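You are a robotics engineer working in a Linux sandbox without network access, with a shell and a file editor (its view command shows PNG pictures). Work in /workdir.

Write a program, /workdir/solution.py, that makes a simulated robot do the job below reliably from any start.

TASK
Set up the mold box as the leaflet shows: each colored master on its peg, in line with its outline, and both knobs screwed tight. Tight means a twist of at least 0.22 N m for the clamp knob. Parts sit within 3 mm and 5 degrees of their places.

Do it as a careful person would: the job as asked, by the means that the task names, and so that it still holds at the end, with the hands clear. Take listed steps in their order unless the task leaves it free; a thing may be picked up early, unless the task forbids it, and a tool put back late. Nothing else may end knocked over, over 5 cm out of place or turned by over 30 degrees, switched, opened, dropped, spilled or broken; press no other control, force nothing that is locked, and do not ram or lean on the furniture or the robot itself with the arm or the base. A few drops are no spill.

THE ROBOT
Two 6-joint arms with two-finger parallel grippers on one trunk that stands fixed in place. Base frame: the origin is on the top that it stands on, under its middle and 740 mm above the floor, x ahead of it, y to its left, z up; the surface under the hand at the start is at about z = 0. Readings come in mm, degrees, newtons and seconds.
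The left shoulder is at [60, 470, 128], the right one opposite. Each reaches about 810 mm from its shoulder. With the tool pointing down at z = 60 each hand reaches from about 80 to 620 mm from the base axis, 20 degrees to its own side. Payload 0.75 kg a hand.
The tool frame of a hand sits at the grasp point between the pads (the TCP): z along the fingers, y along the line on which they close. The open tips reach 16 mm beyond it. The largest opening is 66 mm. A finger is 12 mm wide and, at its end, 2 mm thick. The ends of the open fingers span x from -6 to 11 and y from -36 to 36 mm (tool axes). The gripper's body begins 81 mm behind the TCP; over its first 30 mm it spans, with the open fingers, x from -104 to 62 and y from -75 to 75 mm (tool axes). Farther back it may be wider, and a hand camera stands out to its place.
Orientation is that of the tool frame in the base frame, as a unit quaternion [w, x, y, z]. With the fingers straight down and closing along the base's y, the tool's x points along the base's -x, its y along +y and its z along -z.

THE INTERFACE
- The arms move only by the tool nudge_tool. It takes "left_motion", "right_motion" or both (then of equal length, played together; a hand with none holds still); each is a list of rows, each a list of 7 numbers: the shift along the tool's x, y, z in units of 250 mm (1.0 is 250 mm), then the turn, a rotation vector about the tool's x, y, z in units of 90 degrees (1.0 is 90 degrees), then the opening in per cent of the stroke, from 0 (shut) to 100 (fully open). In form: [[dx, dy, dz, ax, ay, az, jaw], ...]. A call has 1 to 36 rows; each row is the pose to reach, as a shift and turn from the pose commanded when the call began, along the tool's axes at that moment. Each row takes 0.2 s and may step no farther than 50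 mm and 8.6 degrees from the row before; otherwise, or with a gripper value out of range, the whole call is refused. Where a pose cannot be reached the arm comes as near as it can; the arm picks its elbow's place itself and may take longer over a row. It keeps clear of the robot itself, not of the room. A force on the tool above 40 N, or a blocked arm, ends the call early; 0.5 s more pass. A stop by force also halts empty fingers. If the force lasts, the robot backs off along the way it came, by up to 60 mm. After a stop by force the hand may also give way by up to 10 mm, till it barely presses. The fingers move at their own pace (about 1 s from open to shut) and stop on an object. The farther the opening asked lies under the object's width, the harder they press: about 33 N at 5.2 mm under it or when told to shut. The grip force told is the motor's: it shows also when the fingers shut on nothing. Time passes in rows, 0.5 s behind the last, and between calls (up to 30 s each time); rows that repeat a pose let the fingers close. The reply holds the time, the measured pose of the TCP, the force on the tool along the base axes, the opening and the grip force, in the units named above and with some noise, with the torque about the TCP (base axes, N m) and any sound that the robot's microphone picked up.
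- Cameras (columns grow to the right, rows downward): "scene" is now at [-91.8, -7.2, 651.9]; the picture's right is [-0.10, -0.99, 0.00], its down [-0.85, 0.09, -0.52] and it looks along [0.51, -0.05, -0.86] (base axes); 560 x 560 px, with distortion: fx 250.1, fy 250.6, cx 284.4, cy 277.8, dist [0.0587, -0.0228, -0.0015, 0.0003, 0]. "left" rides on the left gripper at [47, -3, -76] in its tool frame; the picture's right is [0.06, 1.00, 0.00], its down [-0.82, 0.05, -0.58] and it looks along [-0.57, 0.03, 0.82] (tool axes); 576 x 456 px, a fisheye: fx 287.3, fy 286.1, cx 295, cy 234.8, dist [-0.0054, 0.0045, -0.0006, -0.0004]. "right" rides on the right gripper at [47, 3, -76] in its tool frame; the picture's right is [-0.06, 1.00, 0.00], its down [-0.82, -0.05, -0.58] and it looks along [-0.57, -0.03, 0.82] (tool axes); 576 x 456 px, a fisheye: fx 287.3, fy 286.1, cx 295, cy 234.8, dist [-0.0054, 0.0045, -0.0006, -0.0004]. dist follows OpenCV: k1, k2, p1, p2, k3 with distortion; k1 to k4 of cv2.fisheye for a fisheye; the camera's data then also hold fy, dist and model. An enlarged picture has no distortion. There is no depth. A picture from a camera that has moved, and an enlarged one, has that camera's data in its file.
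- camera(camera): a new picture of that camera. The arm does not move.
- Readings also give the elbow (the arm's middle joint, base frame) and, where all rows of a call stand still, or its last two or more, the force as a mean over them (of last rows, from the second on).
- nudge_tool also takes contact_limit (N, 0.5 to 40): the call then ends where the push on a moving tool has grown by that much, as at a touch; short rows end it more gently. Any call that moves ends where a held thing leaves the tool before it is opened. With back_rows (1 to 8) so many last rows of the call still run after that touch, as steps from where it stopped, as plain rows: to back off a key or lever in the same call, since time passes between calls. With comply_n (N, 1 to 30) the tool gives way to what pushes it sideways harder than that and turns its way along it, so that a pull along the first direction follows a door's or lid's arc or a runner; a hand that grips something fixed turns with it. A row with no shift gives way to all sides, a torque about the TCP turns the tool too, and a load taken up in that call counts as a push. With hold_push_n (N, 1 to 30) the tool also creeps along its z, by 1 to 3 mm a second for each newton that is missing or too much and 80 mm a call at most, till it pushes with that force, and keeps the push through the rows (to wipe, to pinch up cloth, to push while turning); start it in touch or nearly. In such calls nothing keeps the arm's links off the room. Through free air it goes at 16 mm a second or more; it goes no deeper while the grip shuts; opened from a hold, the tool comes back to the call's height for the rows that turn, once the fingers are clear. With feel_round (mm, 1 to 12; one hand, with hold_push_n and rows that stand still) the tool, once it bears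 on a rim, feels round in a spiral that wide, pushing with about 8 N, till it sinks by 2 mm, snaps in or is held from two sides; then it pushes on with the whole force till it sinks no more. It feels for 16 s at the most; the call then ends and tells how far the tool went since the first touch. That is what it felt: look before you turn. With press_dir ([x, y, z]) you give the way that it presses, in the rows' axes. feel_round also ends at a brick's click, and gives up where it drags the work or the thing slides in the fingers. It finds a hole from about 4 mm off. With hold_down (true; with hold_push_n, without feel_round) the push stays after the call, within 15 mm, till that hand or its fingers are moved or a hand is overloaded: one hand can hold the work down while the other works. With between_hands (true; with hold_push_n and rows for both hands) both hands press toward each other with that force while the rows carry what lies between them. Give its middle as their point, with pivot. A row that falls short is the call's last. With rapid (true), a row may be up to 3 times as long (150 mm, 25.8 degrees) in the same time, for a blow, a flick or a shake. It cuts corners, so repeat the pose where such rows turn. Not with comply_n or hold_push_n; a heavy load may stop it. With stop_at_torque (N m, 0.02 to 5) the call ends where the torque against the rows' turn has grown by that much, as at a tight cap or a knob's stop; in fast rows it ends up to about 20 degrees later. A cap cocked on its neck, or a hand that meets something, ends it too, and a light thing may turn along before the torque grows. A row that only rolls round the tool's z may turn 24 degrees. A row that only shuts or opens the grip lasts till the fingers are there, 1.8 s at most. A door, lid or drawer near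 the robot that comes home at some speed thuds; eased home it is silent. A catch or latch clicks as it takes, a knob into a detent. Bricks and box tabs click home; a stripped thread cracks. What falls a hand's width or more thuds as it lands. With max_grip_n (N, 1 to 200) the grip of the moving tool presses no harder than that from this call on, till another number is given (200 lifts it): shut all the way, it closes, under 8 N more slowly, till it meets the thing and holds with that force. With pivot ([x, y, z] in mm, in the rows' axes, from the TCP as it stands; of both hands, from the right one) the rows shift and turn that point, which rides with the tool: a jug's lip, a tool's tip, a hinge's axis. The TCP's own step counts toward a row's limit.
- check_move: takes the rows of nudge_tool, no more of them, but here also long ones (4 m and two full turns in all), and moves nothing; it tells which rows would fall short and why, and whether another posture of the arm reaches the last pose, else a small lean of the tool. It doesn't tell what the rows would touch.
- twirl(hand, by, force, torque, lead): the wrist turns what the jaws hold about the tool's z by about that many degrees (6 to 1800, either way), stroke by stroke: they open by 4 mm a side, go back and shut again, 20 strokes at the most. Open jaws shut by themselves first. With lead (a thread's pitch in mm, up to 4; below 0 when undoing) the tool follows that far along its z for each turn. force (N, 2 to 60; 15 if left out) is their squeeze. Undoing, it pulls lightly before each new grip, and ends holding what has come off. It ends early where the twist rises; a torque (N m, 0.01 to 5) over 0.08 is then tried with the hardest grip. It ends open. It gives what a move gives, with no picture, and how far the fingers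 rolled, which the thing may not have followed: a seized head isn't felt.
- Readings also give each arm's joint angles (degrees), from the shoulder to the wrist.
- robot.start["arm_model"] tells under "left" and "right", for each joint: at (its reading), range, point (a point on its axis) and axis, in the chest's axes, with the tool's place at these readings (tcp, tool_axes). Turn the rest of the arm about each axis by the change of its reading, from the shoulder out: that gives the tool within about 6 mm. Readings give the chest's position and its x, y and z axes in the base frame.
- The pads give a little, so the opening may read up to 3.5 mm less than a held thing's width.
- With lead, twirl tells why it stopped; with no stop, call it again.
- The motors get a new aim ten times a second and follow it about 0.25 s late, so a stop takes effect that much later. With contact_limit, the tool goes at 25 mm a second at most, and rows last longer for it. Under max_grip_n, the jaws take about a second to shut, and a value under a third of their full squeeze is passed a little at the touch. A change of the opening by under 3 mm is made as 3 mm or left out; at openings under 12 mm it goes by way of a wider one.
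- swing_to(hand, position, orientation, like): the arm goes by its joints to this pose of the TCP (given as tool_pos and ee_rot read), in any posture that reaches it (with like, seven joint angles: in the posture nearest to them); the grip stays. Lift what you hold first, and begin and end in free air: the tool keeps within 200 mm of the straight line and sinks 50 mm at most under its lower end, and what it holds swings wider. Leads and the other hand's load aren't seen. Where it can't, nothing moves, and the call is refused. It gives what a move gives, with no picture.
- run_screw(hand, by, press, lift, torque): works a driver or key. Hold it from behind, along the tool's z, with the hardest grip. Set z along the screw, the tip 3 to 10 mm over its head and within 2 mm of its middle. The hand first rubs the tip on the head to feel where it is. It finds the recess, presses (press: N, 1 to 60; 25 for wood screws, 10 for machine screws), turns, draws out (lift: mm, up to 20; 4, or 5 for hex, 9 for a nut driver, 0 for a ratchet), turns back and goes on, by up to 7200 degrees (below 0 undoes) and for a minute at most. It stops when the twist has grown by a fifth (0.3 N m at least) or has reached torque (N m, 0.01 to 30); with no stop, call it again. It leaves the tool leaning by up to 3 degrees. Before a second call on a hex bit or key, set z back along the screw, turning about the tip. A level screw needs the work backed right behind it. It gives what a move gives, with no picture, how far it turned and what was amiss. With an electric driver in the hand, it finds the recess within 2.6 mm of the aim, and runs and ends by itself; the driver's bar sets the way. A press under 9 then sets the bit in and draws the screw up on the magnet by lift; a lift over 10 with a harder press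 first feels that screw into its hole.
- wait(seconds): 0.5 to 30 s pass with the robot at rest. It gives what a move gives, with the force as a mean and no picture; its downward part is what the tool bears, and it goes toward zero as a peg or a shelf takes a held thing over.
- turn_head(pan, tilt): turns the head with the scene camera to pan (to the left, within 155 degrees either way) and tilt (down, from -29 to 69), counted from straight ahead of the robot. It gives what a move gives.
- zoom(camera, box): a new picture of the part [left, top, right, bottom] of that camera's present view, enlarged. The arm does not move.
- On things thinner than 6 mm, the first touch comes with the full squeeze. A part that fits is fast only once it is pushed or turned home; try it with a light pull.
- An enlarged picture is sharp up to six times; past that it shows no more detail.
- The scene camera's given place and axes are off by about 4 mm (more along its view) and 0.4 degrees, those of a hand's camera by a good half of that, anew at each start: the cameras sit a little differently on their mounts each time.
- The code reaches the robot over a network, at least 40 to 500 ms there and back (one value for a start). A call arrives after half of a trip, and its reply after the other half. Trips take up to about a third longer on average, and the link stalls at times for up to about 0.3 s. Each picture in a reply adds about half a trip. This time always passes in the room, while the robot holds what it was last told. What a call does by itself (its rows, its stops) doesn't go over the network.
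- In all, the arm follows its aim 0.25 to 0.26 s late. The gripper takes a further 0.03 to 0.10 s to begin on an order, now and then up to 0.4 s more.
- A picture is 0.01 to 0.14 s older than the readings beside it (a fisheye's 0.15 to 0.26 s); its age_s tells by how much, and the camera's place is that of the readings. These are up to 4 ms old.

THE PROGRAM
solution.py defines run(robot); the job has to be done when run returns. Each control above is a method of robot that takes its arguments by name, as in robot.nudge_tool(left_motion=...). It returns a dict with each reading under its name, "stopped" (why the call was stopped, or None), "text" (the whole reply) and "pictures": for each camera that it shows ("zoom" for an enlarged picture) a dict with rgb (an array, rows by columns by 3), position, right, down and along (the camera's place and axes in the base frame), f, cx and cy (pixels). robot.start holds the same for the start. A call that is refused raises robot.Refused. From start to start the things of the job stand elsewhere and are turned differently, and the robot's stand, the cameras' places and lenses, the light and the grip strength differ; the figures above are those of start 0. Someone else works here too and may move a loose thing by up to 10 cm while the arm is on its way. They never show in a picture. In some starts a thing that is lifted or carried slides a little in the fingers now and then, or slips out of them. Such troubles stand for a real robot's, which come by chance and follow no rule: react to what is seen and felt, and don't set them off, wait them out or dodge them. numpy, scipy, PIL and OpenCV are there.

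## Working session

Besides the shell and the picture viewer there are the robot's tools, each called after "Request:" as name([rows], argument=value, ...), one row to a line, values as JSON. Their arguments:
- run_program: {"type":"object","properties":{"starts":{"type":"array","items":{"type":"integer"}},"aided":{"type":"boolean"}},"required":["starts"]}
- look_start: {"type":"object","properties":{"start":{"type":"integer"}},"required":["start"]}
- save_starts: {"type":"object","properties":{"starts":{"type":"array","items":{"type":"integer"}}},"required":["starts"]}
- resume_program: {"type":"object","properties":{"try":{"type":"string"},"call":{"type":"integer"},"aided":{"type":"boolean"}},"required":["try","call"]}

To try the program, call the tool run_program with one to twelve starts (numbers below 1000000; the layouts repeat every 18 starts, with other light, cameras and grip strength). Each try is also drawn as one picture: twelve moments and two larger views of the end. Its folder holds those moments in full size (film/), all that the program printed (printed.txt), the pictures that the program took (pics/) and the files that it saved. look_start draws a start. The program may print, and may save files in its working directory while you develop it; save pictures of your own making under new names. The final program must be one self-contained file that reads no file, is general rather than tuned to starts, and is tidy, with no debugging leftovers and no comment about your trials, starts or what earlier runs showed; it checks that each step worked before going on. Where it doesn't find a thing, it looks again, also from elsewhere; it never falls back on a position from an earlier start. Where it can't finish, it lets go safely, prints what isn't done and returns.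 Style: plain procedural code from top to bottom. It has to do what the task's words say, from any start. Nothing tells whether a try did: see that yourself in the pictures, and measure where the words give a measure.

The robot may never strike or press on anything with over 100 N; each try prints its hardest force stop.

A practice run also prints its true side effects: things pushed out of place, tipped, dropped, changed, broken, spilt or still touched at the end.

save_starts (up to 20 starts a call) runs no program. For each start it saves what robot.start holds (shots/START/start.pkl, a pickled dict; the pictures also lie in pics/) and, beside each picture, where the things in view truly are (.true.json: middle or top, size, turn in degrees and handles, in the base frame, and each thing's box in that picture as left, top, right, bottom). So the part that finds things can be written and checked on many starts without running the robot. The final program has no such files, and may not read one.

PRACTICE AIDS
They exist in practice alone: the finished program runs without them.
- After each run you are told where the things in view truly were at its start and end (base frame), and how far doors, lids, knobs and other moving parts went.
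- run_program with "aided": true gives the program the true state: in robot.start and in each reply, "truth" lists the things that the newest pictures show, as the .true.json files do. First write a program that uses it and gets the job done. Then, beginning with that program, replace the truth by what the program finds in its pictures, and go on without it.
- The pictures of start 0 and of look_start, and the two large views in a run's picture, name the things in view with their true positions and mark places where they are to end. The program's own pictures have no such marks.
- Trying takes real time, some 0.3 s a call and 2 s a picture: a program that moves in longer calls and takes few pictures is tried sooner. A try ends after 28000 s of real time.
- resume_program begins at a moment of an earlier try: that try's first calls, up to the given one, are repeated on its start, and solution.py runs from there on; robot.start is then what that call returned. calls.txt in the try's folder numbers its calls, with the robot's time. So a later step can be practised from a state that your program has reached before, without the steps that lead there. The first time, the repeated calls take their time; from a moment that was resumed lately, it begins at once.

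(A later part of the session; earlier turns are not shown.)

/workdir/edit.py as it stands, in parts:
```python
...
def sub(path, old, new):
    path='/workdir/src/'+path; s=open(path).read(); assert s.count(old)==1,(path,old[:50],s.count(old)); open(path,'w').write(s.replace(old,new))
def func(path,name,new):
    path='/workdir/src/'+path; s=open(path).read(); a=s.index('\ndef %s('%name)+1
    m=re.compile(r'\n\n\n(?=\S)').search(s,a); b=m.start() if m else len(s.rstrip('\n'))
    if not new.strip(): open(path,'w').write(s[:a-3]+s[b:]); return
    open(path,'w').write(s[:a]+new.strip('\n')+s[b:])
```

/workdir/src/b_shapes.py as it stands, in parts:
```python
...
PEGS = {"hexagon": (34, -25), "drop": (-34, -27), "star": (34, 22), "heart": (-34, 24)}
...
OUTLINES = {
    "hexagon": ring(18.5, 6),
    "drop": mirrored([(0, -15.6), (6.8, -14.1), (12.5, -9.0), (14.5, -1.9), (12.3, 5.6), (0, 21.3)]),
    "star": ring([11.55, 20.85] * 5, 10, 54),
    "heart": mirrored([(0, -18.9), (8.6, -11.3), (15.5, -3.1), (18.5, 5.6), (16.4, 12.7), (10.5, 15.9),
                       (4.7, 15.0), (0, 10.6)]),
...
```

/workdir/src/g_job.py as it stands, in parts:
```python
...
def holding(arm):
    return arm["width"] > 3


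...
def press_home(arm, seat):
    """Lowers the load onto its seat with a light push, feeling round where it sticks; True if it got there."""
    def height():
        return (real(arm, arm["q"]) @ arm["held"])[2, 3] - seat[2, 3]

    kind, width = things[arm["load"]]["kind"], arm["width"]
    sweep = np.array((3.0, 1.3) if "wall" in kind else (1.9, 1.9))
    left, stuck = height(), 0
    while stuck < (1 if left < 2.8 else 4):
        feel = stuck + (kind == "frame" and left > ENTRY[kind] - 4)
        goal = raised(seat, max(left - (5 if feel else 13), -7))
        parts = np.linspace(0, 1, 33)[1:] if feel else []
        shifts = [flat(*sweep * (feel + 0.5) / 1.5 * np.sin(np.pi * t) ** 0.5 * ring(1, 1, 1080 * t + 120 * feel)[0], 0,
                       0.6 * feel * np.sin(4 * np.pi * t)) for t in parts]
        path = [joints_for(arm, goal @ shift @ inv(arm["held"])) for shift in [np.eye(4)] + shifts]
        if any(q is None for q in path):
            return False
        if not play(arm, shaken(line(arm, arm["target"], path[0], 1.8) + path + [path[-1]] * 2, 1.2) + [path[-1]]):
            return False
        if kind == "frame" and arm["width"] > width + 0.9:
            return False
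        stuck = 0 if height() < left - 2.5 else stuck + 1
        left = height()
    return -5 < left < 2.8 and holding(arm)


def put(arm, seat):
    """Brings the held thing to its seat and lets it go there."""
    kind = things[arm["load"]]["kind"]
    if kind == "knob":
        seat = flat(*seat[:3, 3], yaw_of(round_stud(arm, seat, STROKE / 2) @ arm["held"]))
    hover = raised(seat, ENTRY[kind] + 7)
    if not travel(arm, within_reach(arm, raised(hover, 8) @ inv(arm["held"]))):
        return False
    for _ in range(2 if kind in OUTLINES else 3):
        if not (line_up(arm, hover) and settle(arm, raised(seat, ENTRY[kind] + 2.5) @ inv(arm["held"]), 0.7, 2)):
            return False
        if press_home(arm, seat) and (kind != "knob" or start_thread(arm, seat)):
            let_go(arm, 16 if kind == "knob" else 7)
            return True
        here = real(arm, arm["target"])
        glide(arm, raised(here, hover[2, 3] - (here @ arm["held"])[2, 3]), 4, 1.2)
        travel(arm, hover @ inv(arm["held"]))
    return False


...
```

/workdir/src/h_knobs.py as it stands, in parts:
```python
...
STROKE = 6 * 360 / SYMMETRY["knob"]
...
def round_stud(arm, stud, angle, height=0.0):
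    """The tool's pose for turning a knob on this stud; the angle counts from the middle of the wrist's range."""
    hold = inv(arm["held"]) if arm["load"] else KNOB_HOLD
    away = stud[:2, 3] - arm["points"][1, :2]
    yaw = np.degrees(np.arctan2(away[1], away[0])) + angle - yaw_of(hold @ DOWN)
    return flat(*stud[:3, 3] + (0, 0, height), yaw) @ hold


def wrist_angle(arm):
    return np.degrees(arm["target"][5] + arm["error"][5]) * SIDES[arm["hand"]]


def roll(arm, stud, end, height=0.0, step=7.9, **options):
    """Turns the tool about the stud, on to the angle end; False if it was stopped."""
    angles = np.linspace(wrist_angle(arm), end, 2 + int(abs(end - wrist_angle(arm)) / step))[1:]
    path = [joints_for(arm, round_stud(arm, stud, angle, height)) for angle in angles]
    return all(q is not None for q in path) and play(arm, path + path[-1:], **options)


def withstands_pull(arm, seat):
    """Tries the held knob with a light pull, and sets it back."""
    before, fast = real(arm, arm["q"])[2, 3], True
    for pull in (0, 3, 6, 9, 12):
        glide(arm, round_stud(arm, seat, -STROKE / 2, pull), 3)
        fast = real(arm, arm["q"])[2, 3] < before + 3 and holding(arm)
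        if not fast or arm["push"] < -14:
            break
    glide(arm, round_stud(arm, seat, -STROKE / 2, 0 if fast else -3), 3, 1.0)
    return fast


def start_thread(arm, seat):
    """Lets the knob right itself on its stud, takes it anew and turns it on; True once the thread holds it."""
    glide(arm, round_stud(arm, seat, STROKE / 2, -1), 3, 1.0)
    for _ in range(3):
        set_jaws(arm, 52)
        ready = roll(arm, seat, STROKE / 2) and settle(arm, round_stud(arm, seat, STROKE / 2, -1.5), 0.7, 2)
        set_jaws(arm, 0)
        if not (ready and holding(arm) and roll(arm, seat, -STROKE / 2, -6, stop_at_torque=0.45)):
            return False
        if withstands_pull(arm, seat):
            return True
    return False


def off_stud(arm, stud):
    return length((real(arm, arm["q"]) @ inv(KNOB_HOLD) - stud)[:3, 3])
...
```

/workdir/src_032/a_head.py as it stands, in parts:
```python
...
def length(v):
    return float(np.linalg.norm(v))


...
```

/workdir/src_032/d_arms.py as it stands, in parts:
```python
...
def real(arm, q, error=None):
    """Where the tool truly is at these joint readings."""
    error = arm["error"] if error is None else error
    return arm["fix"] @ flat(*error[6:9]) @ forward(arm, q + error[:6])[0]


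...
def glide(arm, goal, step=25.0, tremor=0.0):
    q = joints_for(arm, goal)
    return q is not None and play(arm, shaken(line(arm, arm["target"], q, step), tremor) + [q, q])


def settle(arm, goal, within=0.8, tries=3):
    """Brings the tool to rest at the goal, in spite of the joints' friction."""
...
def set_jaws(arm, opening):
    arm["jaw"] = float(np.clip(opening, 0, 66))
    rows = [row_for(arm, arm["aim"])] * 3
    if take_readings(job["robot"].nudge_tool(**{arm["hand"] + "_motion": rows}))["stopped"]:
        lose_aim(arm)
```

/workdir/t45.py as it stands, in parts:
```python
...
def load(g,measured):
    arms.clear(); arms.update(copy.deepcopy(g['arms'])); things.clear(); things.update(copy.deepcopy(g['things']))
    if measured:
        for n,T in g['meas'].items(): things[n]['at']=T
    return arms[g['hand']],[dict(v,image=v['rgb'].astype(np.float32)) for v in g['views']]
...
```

```bash
cd /workdir && cat src/b_shapes.py | sed -n 1,230p; cat src/f_plan.py
```

```text
# ---------------------------------------------------------------- shapes of the things

COLOURS = {
    "table": (190, 165, 115), "plate": (115, 122, 128), "floor": (205, 208, 200),
    "long wall": (210, 210, 203), "short wall": (50, 100, 195), "frame": (210, 110, 30),
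    "wood": (75, 52, 40), "knob": (50, 50, 52), "heart": (215, 115, 150), "star": (205, 170, 30),
    "drop": (100, 55, 150), "hexagon": (45, 125, 55), "paper": (190, 190, 180), "hole": (20, 18, 18),
    "unknown": (np.nan,) * 3,
}
PEGS = {"hexagon": (34, -25), "drop": (-34, -27), "star": (34, 22), "heart": (-34, 24)}
STUDS = (-102.2, 102.2)
PLATE_LEVEL = 2.0
REST_HEIGHT = 14.0


def ring(radius, n, start=0.0):
    a = np.radians(start + np.arange(n) * 360 / n)
    return np.c_[np.cos(a), np.sin(a)] * np.reshape(radius, (-1, 1))


def rectangle(x0, x1, y0, y1):
    return np.array([(x0, y0), (x1, y0), (x1, y1), (x0, y1)], float)


def mirrored(half):
    """A closed outline from its right half, listed from the bottom to the top."""
    half = np.array(half, float)
    return np.vstack([half, half[-2:0:-1] * (-1, 1)])


def at_height(outline, z):
    return np.c_[outline, np.full(len(outline), float(z))]


def new_body(shiny=False):
    """Of two faces of a shiny body, either may look the brighter."""
    return {"solids": [], "edges": [], "inks": [], "shiny": shiny}


def add_solid(body, points, colour):
    planes = np.unique(ConvexHull(points).equations.round(5), axis=0)
    body["solids"].append((planes, np.array(COLOURS[colour], float), np.array(points, float)))


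def add_block(body, outline, z0, z1, colour):
    add_solid(body, np.vstack([at_height(outline, z0), at_height(outline, z1)]), colour)


def add_edges(body, starts, ends, ink="unknown"):
    """Edges to fit; with an ink they are printed lines."""
    body["edges"] += list(zip(starts, ends))
    body["inks"] += [COLOURS[ink]] * len(starts)


def add_loop(body, points, ink="unknown"):
    add_edges(body, points, np.roll(points, -1, axis=0), ink)


def add_prism_edges(body, one, other):
    add_loop(body, one)
    add_loop(body, other)
    add_edges(body, one, other)


def add_bar(body, one, other, colour):
    add_solid(body, np.vstack([one, other]), colour)
    add_prism_edges(body, one, other)


OUTLINES = {
    "hexagon": ring(18.5, 6),
    "drop": mirrored([(0, -15.6), (6.8, -14.1), (12.5, -9.0), (14.5, -1.9), (12.3, 5.6), (0, 21.3)]),
    "star": ring([11.55, 20.85] * 5, 10, 54),
    "heart": mirrored([(0, -18.9), (8.6, -11.3), (15.5, -3.1), (18.5, 5.6), (16.4, 12.7), (10.5, 15.9),
                       (4.7, 15.0), (0, 10.6)]),
    "knob": ring([15.55, 16.25, 17.0, 16.25] * 7, 28, 13.1),
}


def plate_body():
    body = new_body()
    for outline, z0, z1, colour in ((rectangle(-125, 125, -80, 80), 0, 10, "plate"),
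                                    (rectangle(-70, 70, -50, 50), 10, 16, "floor")):
        add_bar(body, at_height(outline, z0), at_height(outline, z1), colour)
    for side in (1, -1):
        rail = rectangle(59 * side, 68.1 * side, 10, 19.2)
        add_bar(body, *(np.c_[np.full(4, x), rail] for x in (-50, 50)), "plate")
        for end in (1, -1):
            stop = rectangle(95.9 * end, 104.2 * end, 48.7 * side, 60.1 * side)
            add_bar(body, at_height(stop, 10), at_height(stop, 19.1), "plate")
    for x in STUDS:
        add_block(body, ring(3.3, 6) + (x, 0), 10, 77, "unknown")
    for kind, peg in PEGS.items():
        add_loop(body, at_height(OUTLINES[kind] * 1.05 + peg, 17.1), kind)
        add_block(body, ring(5.3, 6) + peg, 16, 25, "unknown")
    return body


def prism_body(kind, z0, z1, sectors):
    body, outline = new_body(shiny=kind in PEGS), OUTLINES[kind]
    for part in np.array_split(np.arange(len(outline)), sectors):
        piece = outline[np.append(part, part[-1] + 1) % len(outline)]
        add_block(body, np.vstack([piece, (0, 0)]), z0, z1, kind)
    add_prism_edges(body, at_height(outline, z0), at_height(outline, z1))
    return body


def knob_body():
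    """A lobed head on a hub, with a hole through both."""
    body = prism_body("knob", 6, 18.7, 7)
    add_block(body, ring(10, 8), 0, 6, "knob")
    add_block(body, ring(3.4, 7, 38.8), 18, 18.8, "hole")
    add_loop(body, at_height(ring(3.4, 7, 38.8), 18.8))
    return body


def wall_body(kind, half, back, slot_end, open_side):
    """A wall along x; its two slots reach from the open side's height to slot_end."""
    body, inner, outer = new_body(), half - 25, half - 16
    for x0, x1, z in ((-half, -outer, open_side), (-inner, inner, open_side), (outer, half, open_side),
                      (-half, half, slot_end)):
        add_block(body, rectangle(x0, x1, -4, 4), back, z, kind)
    face = np.array([(half, back), (half, open_side), (outer, open_side), (outer, slot_end),
                     (inner, slot_end), (inner, open_side)], float)
    face = np.vstack([face, face[::-1] * (-1, 1)])
    add_prism_edges(body, *(np.insert(face, 1, y, axis=1) for y in (-4, 4)))
    return body


def frame_body():
    body = new_body()
    for side in (1, -1):
        add_block(body, rectangle(-84.4, 84.4, 50.4 * side, 64.4 * side), 0, 8, "frame")
        add_block(body, rectangle(70.4 * side, 84.4 * side, -64.4, 64.4), 0, 8, "frame")
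        add_block(body, rectangle(70.4 * side, 119.5 * side, -16, 16), 0, 8, "frame")
    end = np.array([(84.4, -64.4), (84.4, -16), (119.5, -16), (119.5, 16), (84.4, 16), (84.4, 64.4)])
    for outline in (np.vstack([end, -end]), rectangle(-70.4, 70.4, -50.4, 50.4)):
        add_prism_edges(body, at_height(outline, 0), at_height(outline, 8))
    return body


def blocks_body(blocks, colour):
    body = new_body()
    for *sides, z0, z1 in blocks:
        add_block(body, rectangle(*sides), z0, z1, colour)
    return body


def leaflet_body():
    """The leaning sheet; the origin is the middle of its lower edge, y points behind it."""
    body = new_body()
    sheet = np.array([(-210, 0, 2), (210, 0, 2), (210, 136, 265), (-210, 136, 265)], float)
    add_solid(body, np.vstack([sheet, sheet + (0, 4, -2)]), "paper")
    low = np.vstack([sheet[3] * 0.35 + sheet[0] * 0.65, sheet[:2], sheet[2] * 0.35 + sheet[1] * 0.65])
    add_edges(body, low[:-1], low[1:])
    return body


def mast_body():
    body = new_body()
    add_block(body, ring(48, 8), 0, 15, "unknown")
    add_solid(body, np.vstack([at_height(ring(28, 8), 0), at_height(ring(28, 8) - (110, 0), 560)]), "unknown")
    return body


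def gripper_body(opening, margin=0.0, housing=True):
    """Fingers and housing in the tool frame."""
    body = blocks_body([(-104, 62, -75, 75, -111, -81), (-55, 75, -45, 45, -200, -111)] if housing else [], "unknown")
    for side in (1, -1):
        cuts = [at_height(rectangle(x0 - margin, x1 + margin, side * (opening - margin) / 2,
                                    side * (opening / 2 + thick + margin)), z + margin)
                for x0, x1, thick, z in ((-1, 9.5, 2, 16), (-18, 22, 12, -31), (-25, 29, 28, -46), (-28, 29, 40, -81))]
        add_solid(body, np.vstack(cuts[:2]), "unknown")
        add_solid(body, np.vstack(cuts[1:]), "unknown")
    return body


def joined(parts):
    """One body made of several (body, pose)."""
    whole = new_body()
    for body, T in parts:
        whole["solids"] += [(planes @ inv(T), colour, moved(T, points)) for planes, colour, points in body["solids"]]
        whole["edges"] += [tuple(moved(T, edge)) for edge in body["edges"]]
        whole["inks"] += body["inks"]
    return whole


def top_only(body):
    top = corners(body)[:, 2].max()
    edges = [(start, end) for start, end in body["edges"] if start[2] == end[2] == top]
    return dict(body, edges=edges, inks=body["inks"][:len(edges)])


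def corners(body):
    return np.vstack([points for _, _, points in body["solids"]])


def skin(body, spacing=9.0):
    """Points spread along the edges and diagonals of the body's faces."""
    spread = []
    for _, _, points in body["solids"]:
        triangles = ConvexHull(points).simplices
        for a, b in points[np.unique(np.sort(np.stack([triangles, np.roll(triangles, 1, 1)], -1).reshape(-1, 2)), axis=0)]:
            spread.append(np.linspace(a, b, 2 + int(length(b - a) / spacing)))
    spread = np.vstack(spread)
    return spread[np.unique(np.round(spread / 3), axis=0, return_index=True)[1]]


def distance(body, T, points):
    """About how far the nearest of the points is from the body; below zero inside it."""
    local = moved(inv(T), points)
    return min((local @ planes[:, :3].T + planes[:, 3]).max(1).min() for planes, _, _ in body["solids"])


BODIES = {
    "plate": plate_body(), "frame": frame_body(), "leaflet": leaflet_body(), "mast": mast_body(),
    "arm foot": blocks_body([(-230, 105, -105, 105, 0, 25), (-65, 65, -65, 65, 0, 175)], "unknown"),
    "hexagon": prism_body("hexagon", 0, 18, 1), "drop": prism_body("drop", 0, 18, 1),
    "star": prism_body("star", 0, 18, 5), "heart": prism_body("heart", 0, 18, 2), "knob": knob_body(),
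    "long wall": wall_body("long wall", 95, 0, 22, 45), "short wall": wall_body("short wall", 75, 45, 23, 0),
    "rack": blocks_body([(-40, 40, -81, 81, 0, 6)] + [(-40, 40, y - 10, y + 10, 0, 18) for y in (-63, -21, 21, 63)],
                        "wood"),
    "rest": blocks_body([(-62, -50, -68, 68, 0, 14), (50, 62, -68, 68, 0, 14), (-56, 56, -8, 8, 0, 6)], "wood"),
}
# of a master that stands on something only the top outline shows clearly
STANDING = dict(BODIES, **{kind: top_only(BODIES[kind]) for kind in PEGS})
SYMMETRY = {"hexagon": 6, "drop": 1, "star": 5, "heart": 1, "knob": 7, "long wall": 2, "short wall": 2, "frame": 2}




# ---------------------------------------------------------------- planning grips and ways

# x and y of the place between the pads, height of the fingertips, direction of closing, width there
GRIPS = {
    "hexagon": [(0, 0, 3.5, 90, 32)],
    "drop": [(0, -1.5, 3.5, 0, 29), (0, -1.5, 3.5, 180, 29), (0, 2.9, 3.5, 90, 37), (0, 2.9, 3.5, 270, 37)],
    "star": [(0, 3.3, 3.5, 90, 35), (0, 3.3, 3.5, 270, 35)],
    "heart": [(0, 4, 3.5, 0, 37), (0, 4, 3.5, 180, 37), (0, -1.9, 3.5, 90, 34), (0, -1.9, 3.5, 270, 34)],
    "knob": [(-0.4, 0, 5, 13, 33.5), (-0.4, 0, 5, 193, 33.5)],
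    "long wall": [(-24, 0, 26, 90, 8)],
    "short wall": [(-22, 0, 19, 90, 8)],
    "frame": [(-10, 57.4, 0.5, 90, 14), (10, 57.4, 0.5, 270, 14)],
}
FLAT_SIDED = ("hexagon", "long wall", "short wall", "frame")
# how far above its seat a part first can touch something
ENTRY = {"hexagon": 9, "drop": 9, "star": 9, "heart": 9, "knob": 7, "long wall": 11, "short wall": 45, "frame": 22}
SKINS = {kind: skin(BODIES[kind]) for kind in GRIPS}
GRIPPERS = {opening: (gripper_body(opening), skin(gripper_body(opening))) for opening in range(0, 69, 2)}


def grip_pose(grip, lean):
    """The tool's pose in the thing's frame; it leans about the line of closing."""
    x, y, tips, angle, _ = grip
    return flat(x, y, tips + 5 + 0.07 * abs(lean), angle - 90) @ DOWN @ tipped(pitch=lean) @ flat(-3, 0, -11)


def holds_of(grips, leans=(0, -14, 14, -26, 26), cost=0.0, turned=np.eye(4)):
    return [{"hold": turned @ grip_pose(grip, lean), "width": grip[4], "cost": cost + 0.7 * (lean / 14) ** 2}
            for grip in grips for lean in leans]


def rescue_holds(kind):
    """Holds for a thing that is hemmed in, lies on its side or is upside down."""
    ends = corners(BODIES[kind])
    half, height = ends[:, 0].max(), ends[:, 2].max()
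    holds = holds_of(GRIPS[kind], (0, -14, 14, -26, 26, -40, 40))
    if kind == "frame":
        return holds + holds_of([(x, 57.4, 0.5, 90, 14) for x in (-45, 45)] + [(77.4, y, 0.5, 0, 14) for y in (-33, 33)], cost=3)
    if kind in OUTLINES:
        for angle in range(0, 360 // SYMMETRY[kind], 20):
            holds += holds_of([(0, 0, -3, 90, height)], (0,), 3, flat(0, 0, height / 2, angle) @ tipped(90))
        return holds + holds_of(GRIPS[kind], (-40, 40), 0, tipped(pitch=180, about=(0, 0, height / 2)))
    for x in (8 - half, 35 - half, -22, 22, half - 35, half - 8):
        for tips, cost in ((26, 0), (34, 2)):
            holds += holds_of([(x, 0, tips, 90, 8)], cost=cost + (x / 45) ** 2)
        for tips, cost in ((-11, 3), (-3.5, 4)) if abs(x) < half - 8 else ():
            holds += holds_of([(x, 0, tips, 90, height)], (0, -14, 14), cost + (x / 45) ** 2, flat(z=height / 2) @ tipped(90))
    return holds + holds_of(GRIPS[kind], (-26, 26), 3, tipped(180, about=(0, 0, height / 2)))


def obstacle(body, T, margin):
    return body, T, margin, moved(T, corners(body))


def obstacles_but(*names):
    """The other things, each with the margin to keep from it."""
    return [obstacle(BODIES[thing["kind"]], thing["at"], 0 if thing["kind"] in (*GRIPS, "plate", "rack", "rest") else 8)
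            for name, thing in things.items() if name not in names and thing["at"] is not None]


def room(tool, opening, obstacles, load=None):
    """How near the gripper, with the points of its load, comes to the table and the obstacles; 40 mm at most."""
    gripper, points = GRIPPERS[2 * int(np.ceil(opening / 2))]
    points = moved(tool, points if load is None else np.vstack([points, load]))
    low, high, nearest, tips = points.min(0) - 48, points.max(0) + 48, min(40.0, 3 * points[:, 2].min()), []
    for body, T, margin, ends in obstacles:
        if (ends.max(0) > low).all() and (ends.min(0) < high).all():
            nearest = min(nearest, distance(body, T, points) - margin)
            tips.append(ends)
    return min(nearest, distance(gripper, tool, np.vstack(tips))) if tips else nearest


def awkwardness(arm, tool, lift, opening, obstacles):
    """A cost for working at this pose: for little room, a stretched arm, and a wrist near its limits or straight."""
    if tool[2, 2] > -0.35:
        return np.inf
    q, above = joints_for(arm, tool), joints_for(arm, backed(tool, lift))
    if q is None or above is None or max(abs(q[5]), abs(above[5])) > np.radians(160) or min(q[4], above[4]) < 0.3:
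        return np.inf
    space = min(room(backed(tool, way), opening, obstacles) for way in (5, lift))
    stretch = length(wrist_from_shoulder(arm, backed(tool, lift)))
    if space < 1.5 or stretch > REACH:
        return np.inf
    return (5 / space) ** 2 + (max(stretch - 530, 0) / 45) ** 2 + (q[5] / 2.6) ** 4 + (0.45 / q[4]) ** 4


def turns_of(kind, at):
    """The poses that look the same as this one."""
    return [at @ flat(yaw=360 * k / SYMMETRY[kind]) for k in range(SYMMETRY[kind])]


def easiest_turn(arm, kind, at, hold, lift, opening, obstacles):
    """Of the thing's equivalent poses, the one that the arm gets at most easily, with its cost."""
    poses = turns_of(kind, at)
    costs = [awkwardness(arm, T @ hold, lift, opening, obstacles) for T in poses]
    return min(costs), poses[int(np.argmin(costs))]


def ways_to_take(name, at, holds=None):
    """All ways to take the thing when it is at this pose, the easiest first."""
    kind, obstacles, ways = things[name]["kind"], obstacles_but(name), []
    for arm in arms.values():
        for way in holds or holds_of(GRIPS[kind]):
            for spare in (18, 9):
                cost, turned = easiest_turn(arm, kind, at, way["hold"], 30, way["width"] + spare, obstacles)
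                if cost < 3 or (cost < np.inf and spare == 9):
                    ways.append(dict(way, arm=arm, spare=spare, start=turned, cost=way["cost"] + cost + (18 - spare) / 6))
                    break
    return sorted(ways, key=lambda way: way["cost"])


def direct_way(name, ways, goal):
    """The easiest of the ways that also brings the thing to the goal, or None."""
    kind, obstacles, best = things[name]["kind"], obstacles_but(name), {"cost": np.inf}
    for way in ways:
        if way["cost"] < best["cost"]:
            cost, turned = easiest_turn(way["arm"], kind, goal, way["hold"], ENTRY[kind] + 10, way["width"] + 7, obstacles)
            if way["cost"] + 1.5 * cost < best["cost"]:
                best = dict(way, cost=way["cost"] + 1.5 * cost, to=turned)
    return best if best["cost"] < np.inf else None


def nearest_arm(T):
    return min(arms.values(), key=lambda arm: length(T[:3, 3] - arm["points"][1]))


def seating_way(name, ways, seat):
    """Like direct_way; a knob has to be held upright, by the hand that turns it."""
    if things[name]["kind"] == "knob":
        ways = [way for way in ways if way["arm"] is nearest_arm(seat) and tilt_of(way["hold"] @ DOWN) < 1]
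    return direct_way(name, ways, seat)


def free_spots(name):
    """Poses on the bare table that both hands reach, each with how cramped it is, the roomiest first."""
    kind, obstacles, spots = things[name]["kind"], obstacles_but(name), []
    for x in range(80, 441, 20):
        for y in range(-240, 241, 30):
            far = max(length((x, y) - arm["points"][1, :2]) for arm in arms.values())
            awkward = (max(far - 520, 0) / 45) ** 2 + (max(150 - length((x, y)), 0) / 25) ** 2
            for spot in all_round((x, y), 360 / SYMMETRY[kind], step=45) if far < 640 else []:
                points = moved(spot, SKINS[kind][::6])
                space = min(distance(body, T, points) - margin for body, T, margin, _ in obstacles)
                if space > 9:
                    spots.append(((25 / min(space, 45)) ** 2 + awkward, spot))
    return sorted(spots, key=lambda entry: entry[0])


def relay_way(name, ways, seat):
    """A way to a free place on the table from where the thing can be brought to its seat, or None."""
    best = None
    for crowding, spot in free_spots(name)[:40]:
        if best and best["cost"] < crowding + 2.5:
            break
        first = direct_way(name, ways, spot)
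        second = first and seating_way(name, ways_to_take(name, spot), seat)
        if second and (best is None or first["cost"] + second["cost"] + crowding < best["cost"]):
            best = dict(first, cost=first["cost"] + second["cost"] + crowding)
    return best


def handover_way(giver):
    """How the other hand can take over what this one holds, by a usual grip and low over a free place; or None."""
    name, first, best = giver["load"], inv(giver["held"]), {"cost": np.inf}
    kind, places = things[name]["kind"], []
    obstacles = [(body, T, margin + 18, ends) for body, T, margin, ends in obstacles_but(name)]
    for _, spot in free_spots(name):
        if len(places) < 8 and all(length(spot[:3, 3] - place) > 70 for place in places):
            places.append(spot[:3, 3])
    middle, hand = corners(BODIES[kind]).mean(0), gripper_body(giver["width"])
    for way, turned in product(holds_of(GRIPS[kind]), turns_of(kind, np.eye(4))):
        second, opening = turned @ way["hold"], way["width"] + 18
        apart = room(flat(z=500) @ second, opening, [obstacle(hand, flat(z=500) @ first, 0)])
        if apart < 3 or way["cost"] + (10 / apart) ** 2 > best["cost"]:
            continue
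        up = -unit(first[:3, 2] + second[:3, 2])
        level = pose(turn(unit(np.cross(up, (0, 0, 1))) * np.arccos(up[2]))) @ flat(*-middle)
        for at in (T @ level for place in places for T in all_round(place, 360, (90, 150), 30)):
            cost = way["cost"] + (10 / apart) ** 2 + at[2, 3] / 100 + awkwardness(giver, at @ first, 70, 60, obstacles)
            if cost < best["cost"]:
                cost += awkwardness(other_arm(giver), at @ second, 70, opening, obstacles)
            if cost < best["cost"]:
                best = dict(way, hold=second, arm=other_arm(giver), spare=18, start=at, cost=cost)
    return best if best["cost"] < np.inf else None


def travel(arm, goal):
    """Takes the tool over the other things to the goal, as low as is safe."""
    end, start = joints_for(arm, goal), real(arm, arm["target"])
    if end is None:
        return False
    other = other_arm(arm)
    obstacles = obstacles_but(arm["load"]) + [obstacle(gripper_body(other["width"]), real(other, other["q"]), 0)]
    load = moved(arm["held"], SKINS[things[arm["load"]]["kind"]]) if arm["load"] else None
    step, best = 24.0 if arm["load"] else 36.0, (-np.inf, None)
    for detour, rise in product((False, True), (0, 20, 40, 65, 100, 150, -50, -100)):
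        top = max(max(start[2, 3], goal[2, 3]) + rise, min(start[2, 3], goal[2, 3]))
        stops = [joints_for(arm, within_reach(arm, raised(T, top - T[2, 3]))) for T in (start, goal)]
        if detour and stops[0] is not None and stops[1] is not None:
            middle = real(arm, (stops[0] + stops[1]) / 2)
            middle[:2, 3] = 270, (start[1, 3] + goal[1, 3]) / 2
            stops.insert(1, joints_for(arm, within_reach(arm, middle)))
        if any(q is None for q in stops):
            continue
        across = [q for a, b in zip(stops, stops[1:]) for q in line(arm, a, b, step)]
        space = min(room(real(arm, q), max(arm["jaw"], arm["width"]), obstacles, load) for q in across)
        if space - abs(rise) / 50 > best[0]:
            best = (space - abs(rise) / 50, line(arm, arm["target"], stops[0], step) + across + line(arm, stops[-1], end, step))
        if space > 16:
            break
    return best[0] > 0 and play(arm, best[1] + [end, end])
```

```bash
cd /workdir && python - <<'E'
import pickle,numpy as np
s,L=pickle.load(open('runs/033_start33/log.pkl','rb'))
for i,(n,k,r) in enumerate(L):
    if n=='nudge_tool' and len(k['left_motion'] if 'left_motion' in k else [])==3 and k['left_motion'][0][6]==0 and i<285:
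        print(i+1, r['left_width'], end=' | ')
E
echo; grep -h "release" runs/032_start*/trace.txt | awk '{for(i=1;i<=NF;i++) if ($i ~ /^3[0-9]\.[0-9]$/) print $i}' | sort | uniq -c; grep -h "pick ('knob" runs/03[0-2]_start*/trace.txt | awk '{print $NF}' | sort | uniq -c
```

```text
6 32.5 | 30 32.5 | 35 32.5 | 36 32.5 | 47 32.8 | 69 32.5 | 74 32.5 | 75 32.5 | 76 32.5 | 77 32.5 | 89 32.5 | 113 33.0 | 118 33.0 | 119 33.0 | 120 33.0 | 121 33.0 | 130 32.5 | 135 32.5 | 136 32.5 | 137 32.5 | 149 33.0 | 170 32.2 | 175 32.5 | 176 32.5 | 177 32.5 | 178 32.5 | 189 32.5 | 210 32.0 | 215 31.5 | 216 31.5 | 228 32.0 | 251 32.5 | 256 32.2 | 264 28.5 | 269 18.0 | 270 18.0 | 278 0.0 | 
      1 32.2
     23 32.3
     27 32.4
     19 32.5
      6 32.6
     27 32.7
     11 32.8
      2 33.0
      4 33.1
      1 18.7)
      1 32.2)
      7 32.3)
      6 32.4)
     12 32.5)
     11 32.6)
      3 32.7)
      2 32.8)
      1 32.9)
      5 33.0)
      1 33.1)
      8 51.7)
```

```bash
cd /workdir && python - <<'E'
from edit import *
sub('g_job.py', '''        if kind == "frame" and arm["width"] > width + 0.9:
            return False
        stuck = 0 if height() < left - 2.5 else stuck + 1
        left = height()
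''', '''        if (kind == "frame" and arm["width"] > width + 0.9) or (kind == "knob" and length(offset()[:2]) > 3.6):
            return False
        stuck = 0 if offset()[2] < left - 2.5 else stuck + 1
        left = offset()[2]
''')
sub('g_job.py', '''    def height():
        return (real(arm, arm["q"]) @ arm["held"])[2, 3] - seat[2, 3]
''', '''    def offset():
        return (real(arm, arm["q"]) @ arm["held"] - seat)[:3, 3]
''')
sub('g_job.py', 'left, stuck = height(), 0', 'left, stuck = offset()[2], 0')
sub('g_job.py', 'for _ in range(2 if kind in OUTLINES else 3):', 'for _ in range(1 if kind == "knob" else 2 if kind in PEGS else 3):')
func('h_knobs.py', 'withstands_pull', '''def withstands_pull(arm, seat):
    """Tries the held knob with a light pull, and sets it back."""
    before, angle, fast = real(arm, arm["q"])[2, 3], wrist_angle(arm), True
    for pull in (0, 3, 6, 9, 12):
        glide(arm, round_stud(arm, seat, angle, pull), 3)
        fast = real(arm, arm["q"])[2, 3] < before + 3 and holding(arm)
        if not fast or arm["push"] < -14:
            break
    glide(arm, round_stud(arm, seat, angle, 0 if fast else -3), 3, 1.0)
    return fast
''')
func('h_knobs.py', 'start_thread', '''def start_thread(arm, seat):
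    """Lets the knob right itself on its stud, takes it anew and turns it on; True once the thread holds it."""
    glide(arm, round_stud(arm, seat, STROKE / 2, -1), 3, 1.0)
    for _ in range(3):
        set_jaws(arm, 52)
        roll(arm, seat, STROKE / 2)
        settle(arm, round_stud(arm, seat, STROKE / 2, -1.5), 0.7, 2)
        set_jaws(arm, 0)
        if not 30 < arm["width"] < 36:
            return False
        roll(arm, seat, -STROKE / 2, -6, stop_at_torque=0.45)
        if withstands_pull(arm, seat):
            return True
    return False
''')
E
./build.sh empty.py; cat summ.py; cat mkstate.py embed.py
```

```text
"""summ.py PREFIX: one line of events per run"""
import sys,glob,re
for d in sorted(glob.glob('/workdir/runs/'+sys.argv[1]+'*')):
    try: L=open(d+'/trace.txt').read().split('\n')
    except: continue
    out=[]; pushes=0
    for l in L:
        m=re.match(r'\[(\d+)\] +(\S+) (.*)',l)
        if not m: continue
        n,k,rest=m.groups(); T='True' in rest.split('(array')[0].split('array')[0][:40]
        if k=='pick':
            nm=rest.split("'")[1]; out.append(('|' if True else '')+nm[:2]+nm[-1]*nm[-1].isdigit()+('' if re.match(r"\('[^']*', (np\.)?True",rest) else '!pick@'+n))
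        elif k=='push': pushes+=1
        elif k=='press_home': out.append('p%d'%pushes+('' if T else '!')); pushes=0
        elif k=='STOP': out.append('STOP@'+n+(':left' if 'left the tool' in rest else ':force' if 'force' in rest[:90] else ':torque' if 'torque' in rest[:90] else ':reach'))
        elif k=='set_down': out.append('down'+('' if T else '!'))
        elif k=='hand_over': out.append('HAND')
        elif k=='DROP': out.append('DROP')
        elif k=='MISSING' and 'None' not in rest: out.append('MISSING')
        elif k=='look_again': out.append('look'+('' if T else '!'))
        elif k=='check_seat' and not T: out.append('seat!@'+n)
        elif k in('start_thread','run_down') and not T: out.append(k+'!')
        elif k=='tighten': out.append('t'+rest[1:4])
        elif k=='travel' and not T: out.append('travel!@'+n)
        elif k=='REFUSED': out.append('REFUSED@'+n)
        elif k=='find_part' and not T and out[-1:]!=['nf']: out.append('nf')
    print(d.split('start')[1],' '.join(out))
"""python mkstate.py RUN CALL [offset]: replays the run up to that call and saves state_cCALL.pkl"""
import sys
n=int(sys.argv[2]); off=int(sys.argv[3]) if len(sys.argv)>3 else 0; sys.argv=sys.argv[:2]; __name__='x'
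exec(open('/workdir/replay.py').read())
_unload=unload
def unload(arm):
    if len(LOG)>=n-off: raise Done()
    _unload(arm)
replay(n-off)
pickle.dump((n,{k:v for k,v in job.items() if k!='robot'},arms,things),open(run_dir+f'/state_c{n}.pkl','wb'))
print({h:(a['load'],a['width'],a['lost']) for h,a in arms.items()}, TRACE[-2:])
"""python embed.py RUN TAG main.py : builds solution.py with that state embedded (load_state(robot))."""
import sys,pickle,base64,zlib,subprocess
n,job,arms,things=pickle.load(open(f'/workdir/runs/{sys.argv[1]}/state_{sys.argv[2]}.pkl','rb'))
job=dict(job); job['overview']=dict(job['overview'],rgb=job['overview']['rgb'].shape)
blob=base64.b64encode(zlib.compress(pickle.dumps((job,arms,things)))).decode()
open('/workdir/_main.py','w').write(f'''
def load_state(robot):
    import base64,zlib
    j,a,t=pickle.loads(zlib.decompress(base64.b64decode("{blob}")))
    j['overview']['rgb']=np.zeros(j['overview']['rgb'],'u1')
    job.update(j,robot=robot); arms.update(a); things.clear(); things.update(t)
    for x in things.values(): x.setdefault('trail',[]); x.setdefault('tries',0); x.setdefault('misses',0)
'''+open(sys.argv[3]).read())
subprocess.run(['/workdir/build.sh','_main.py'])
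print('resume at call',n)
```

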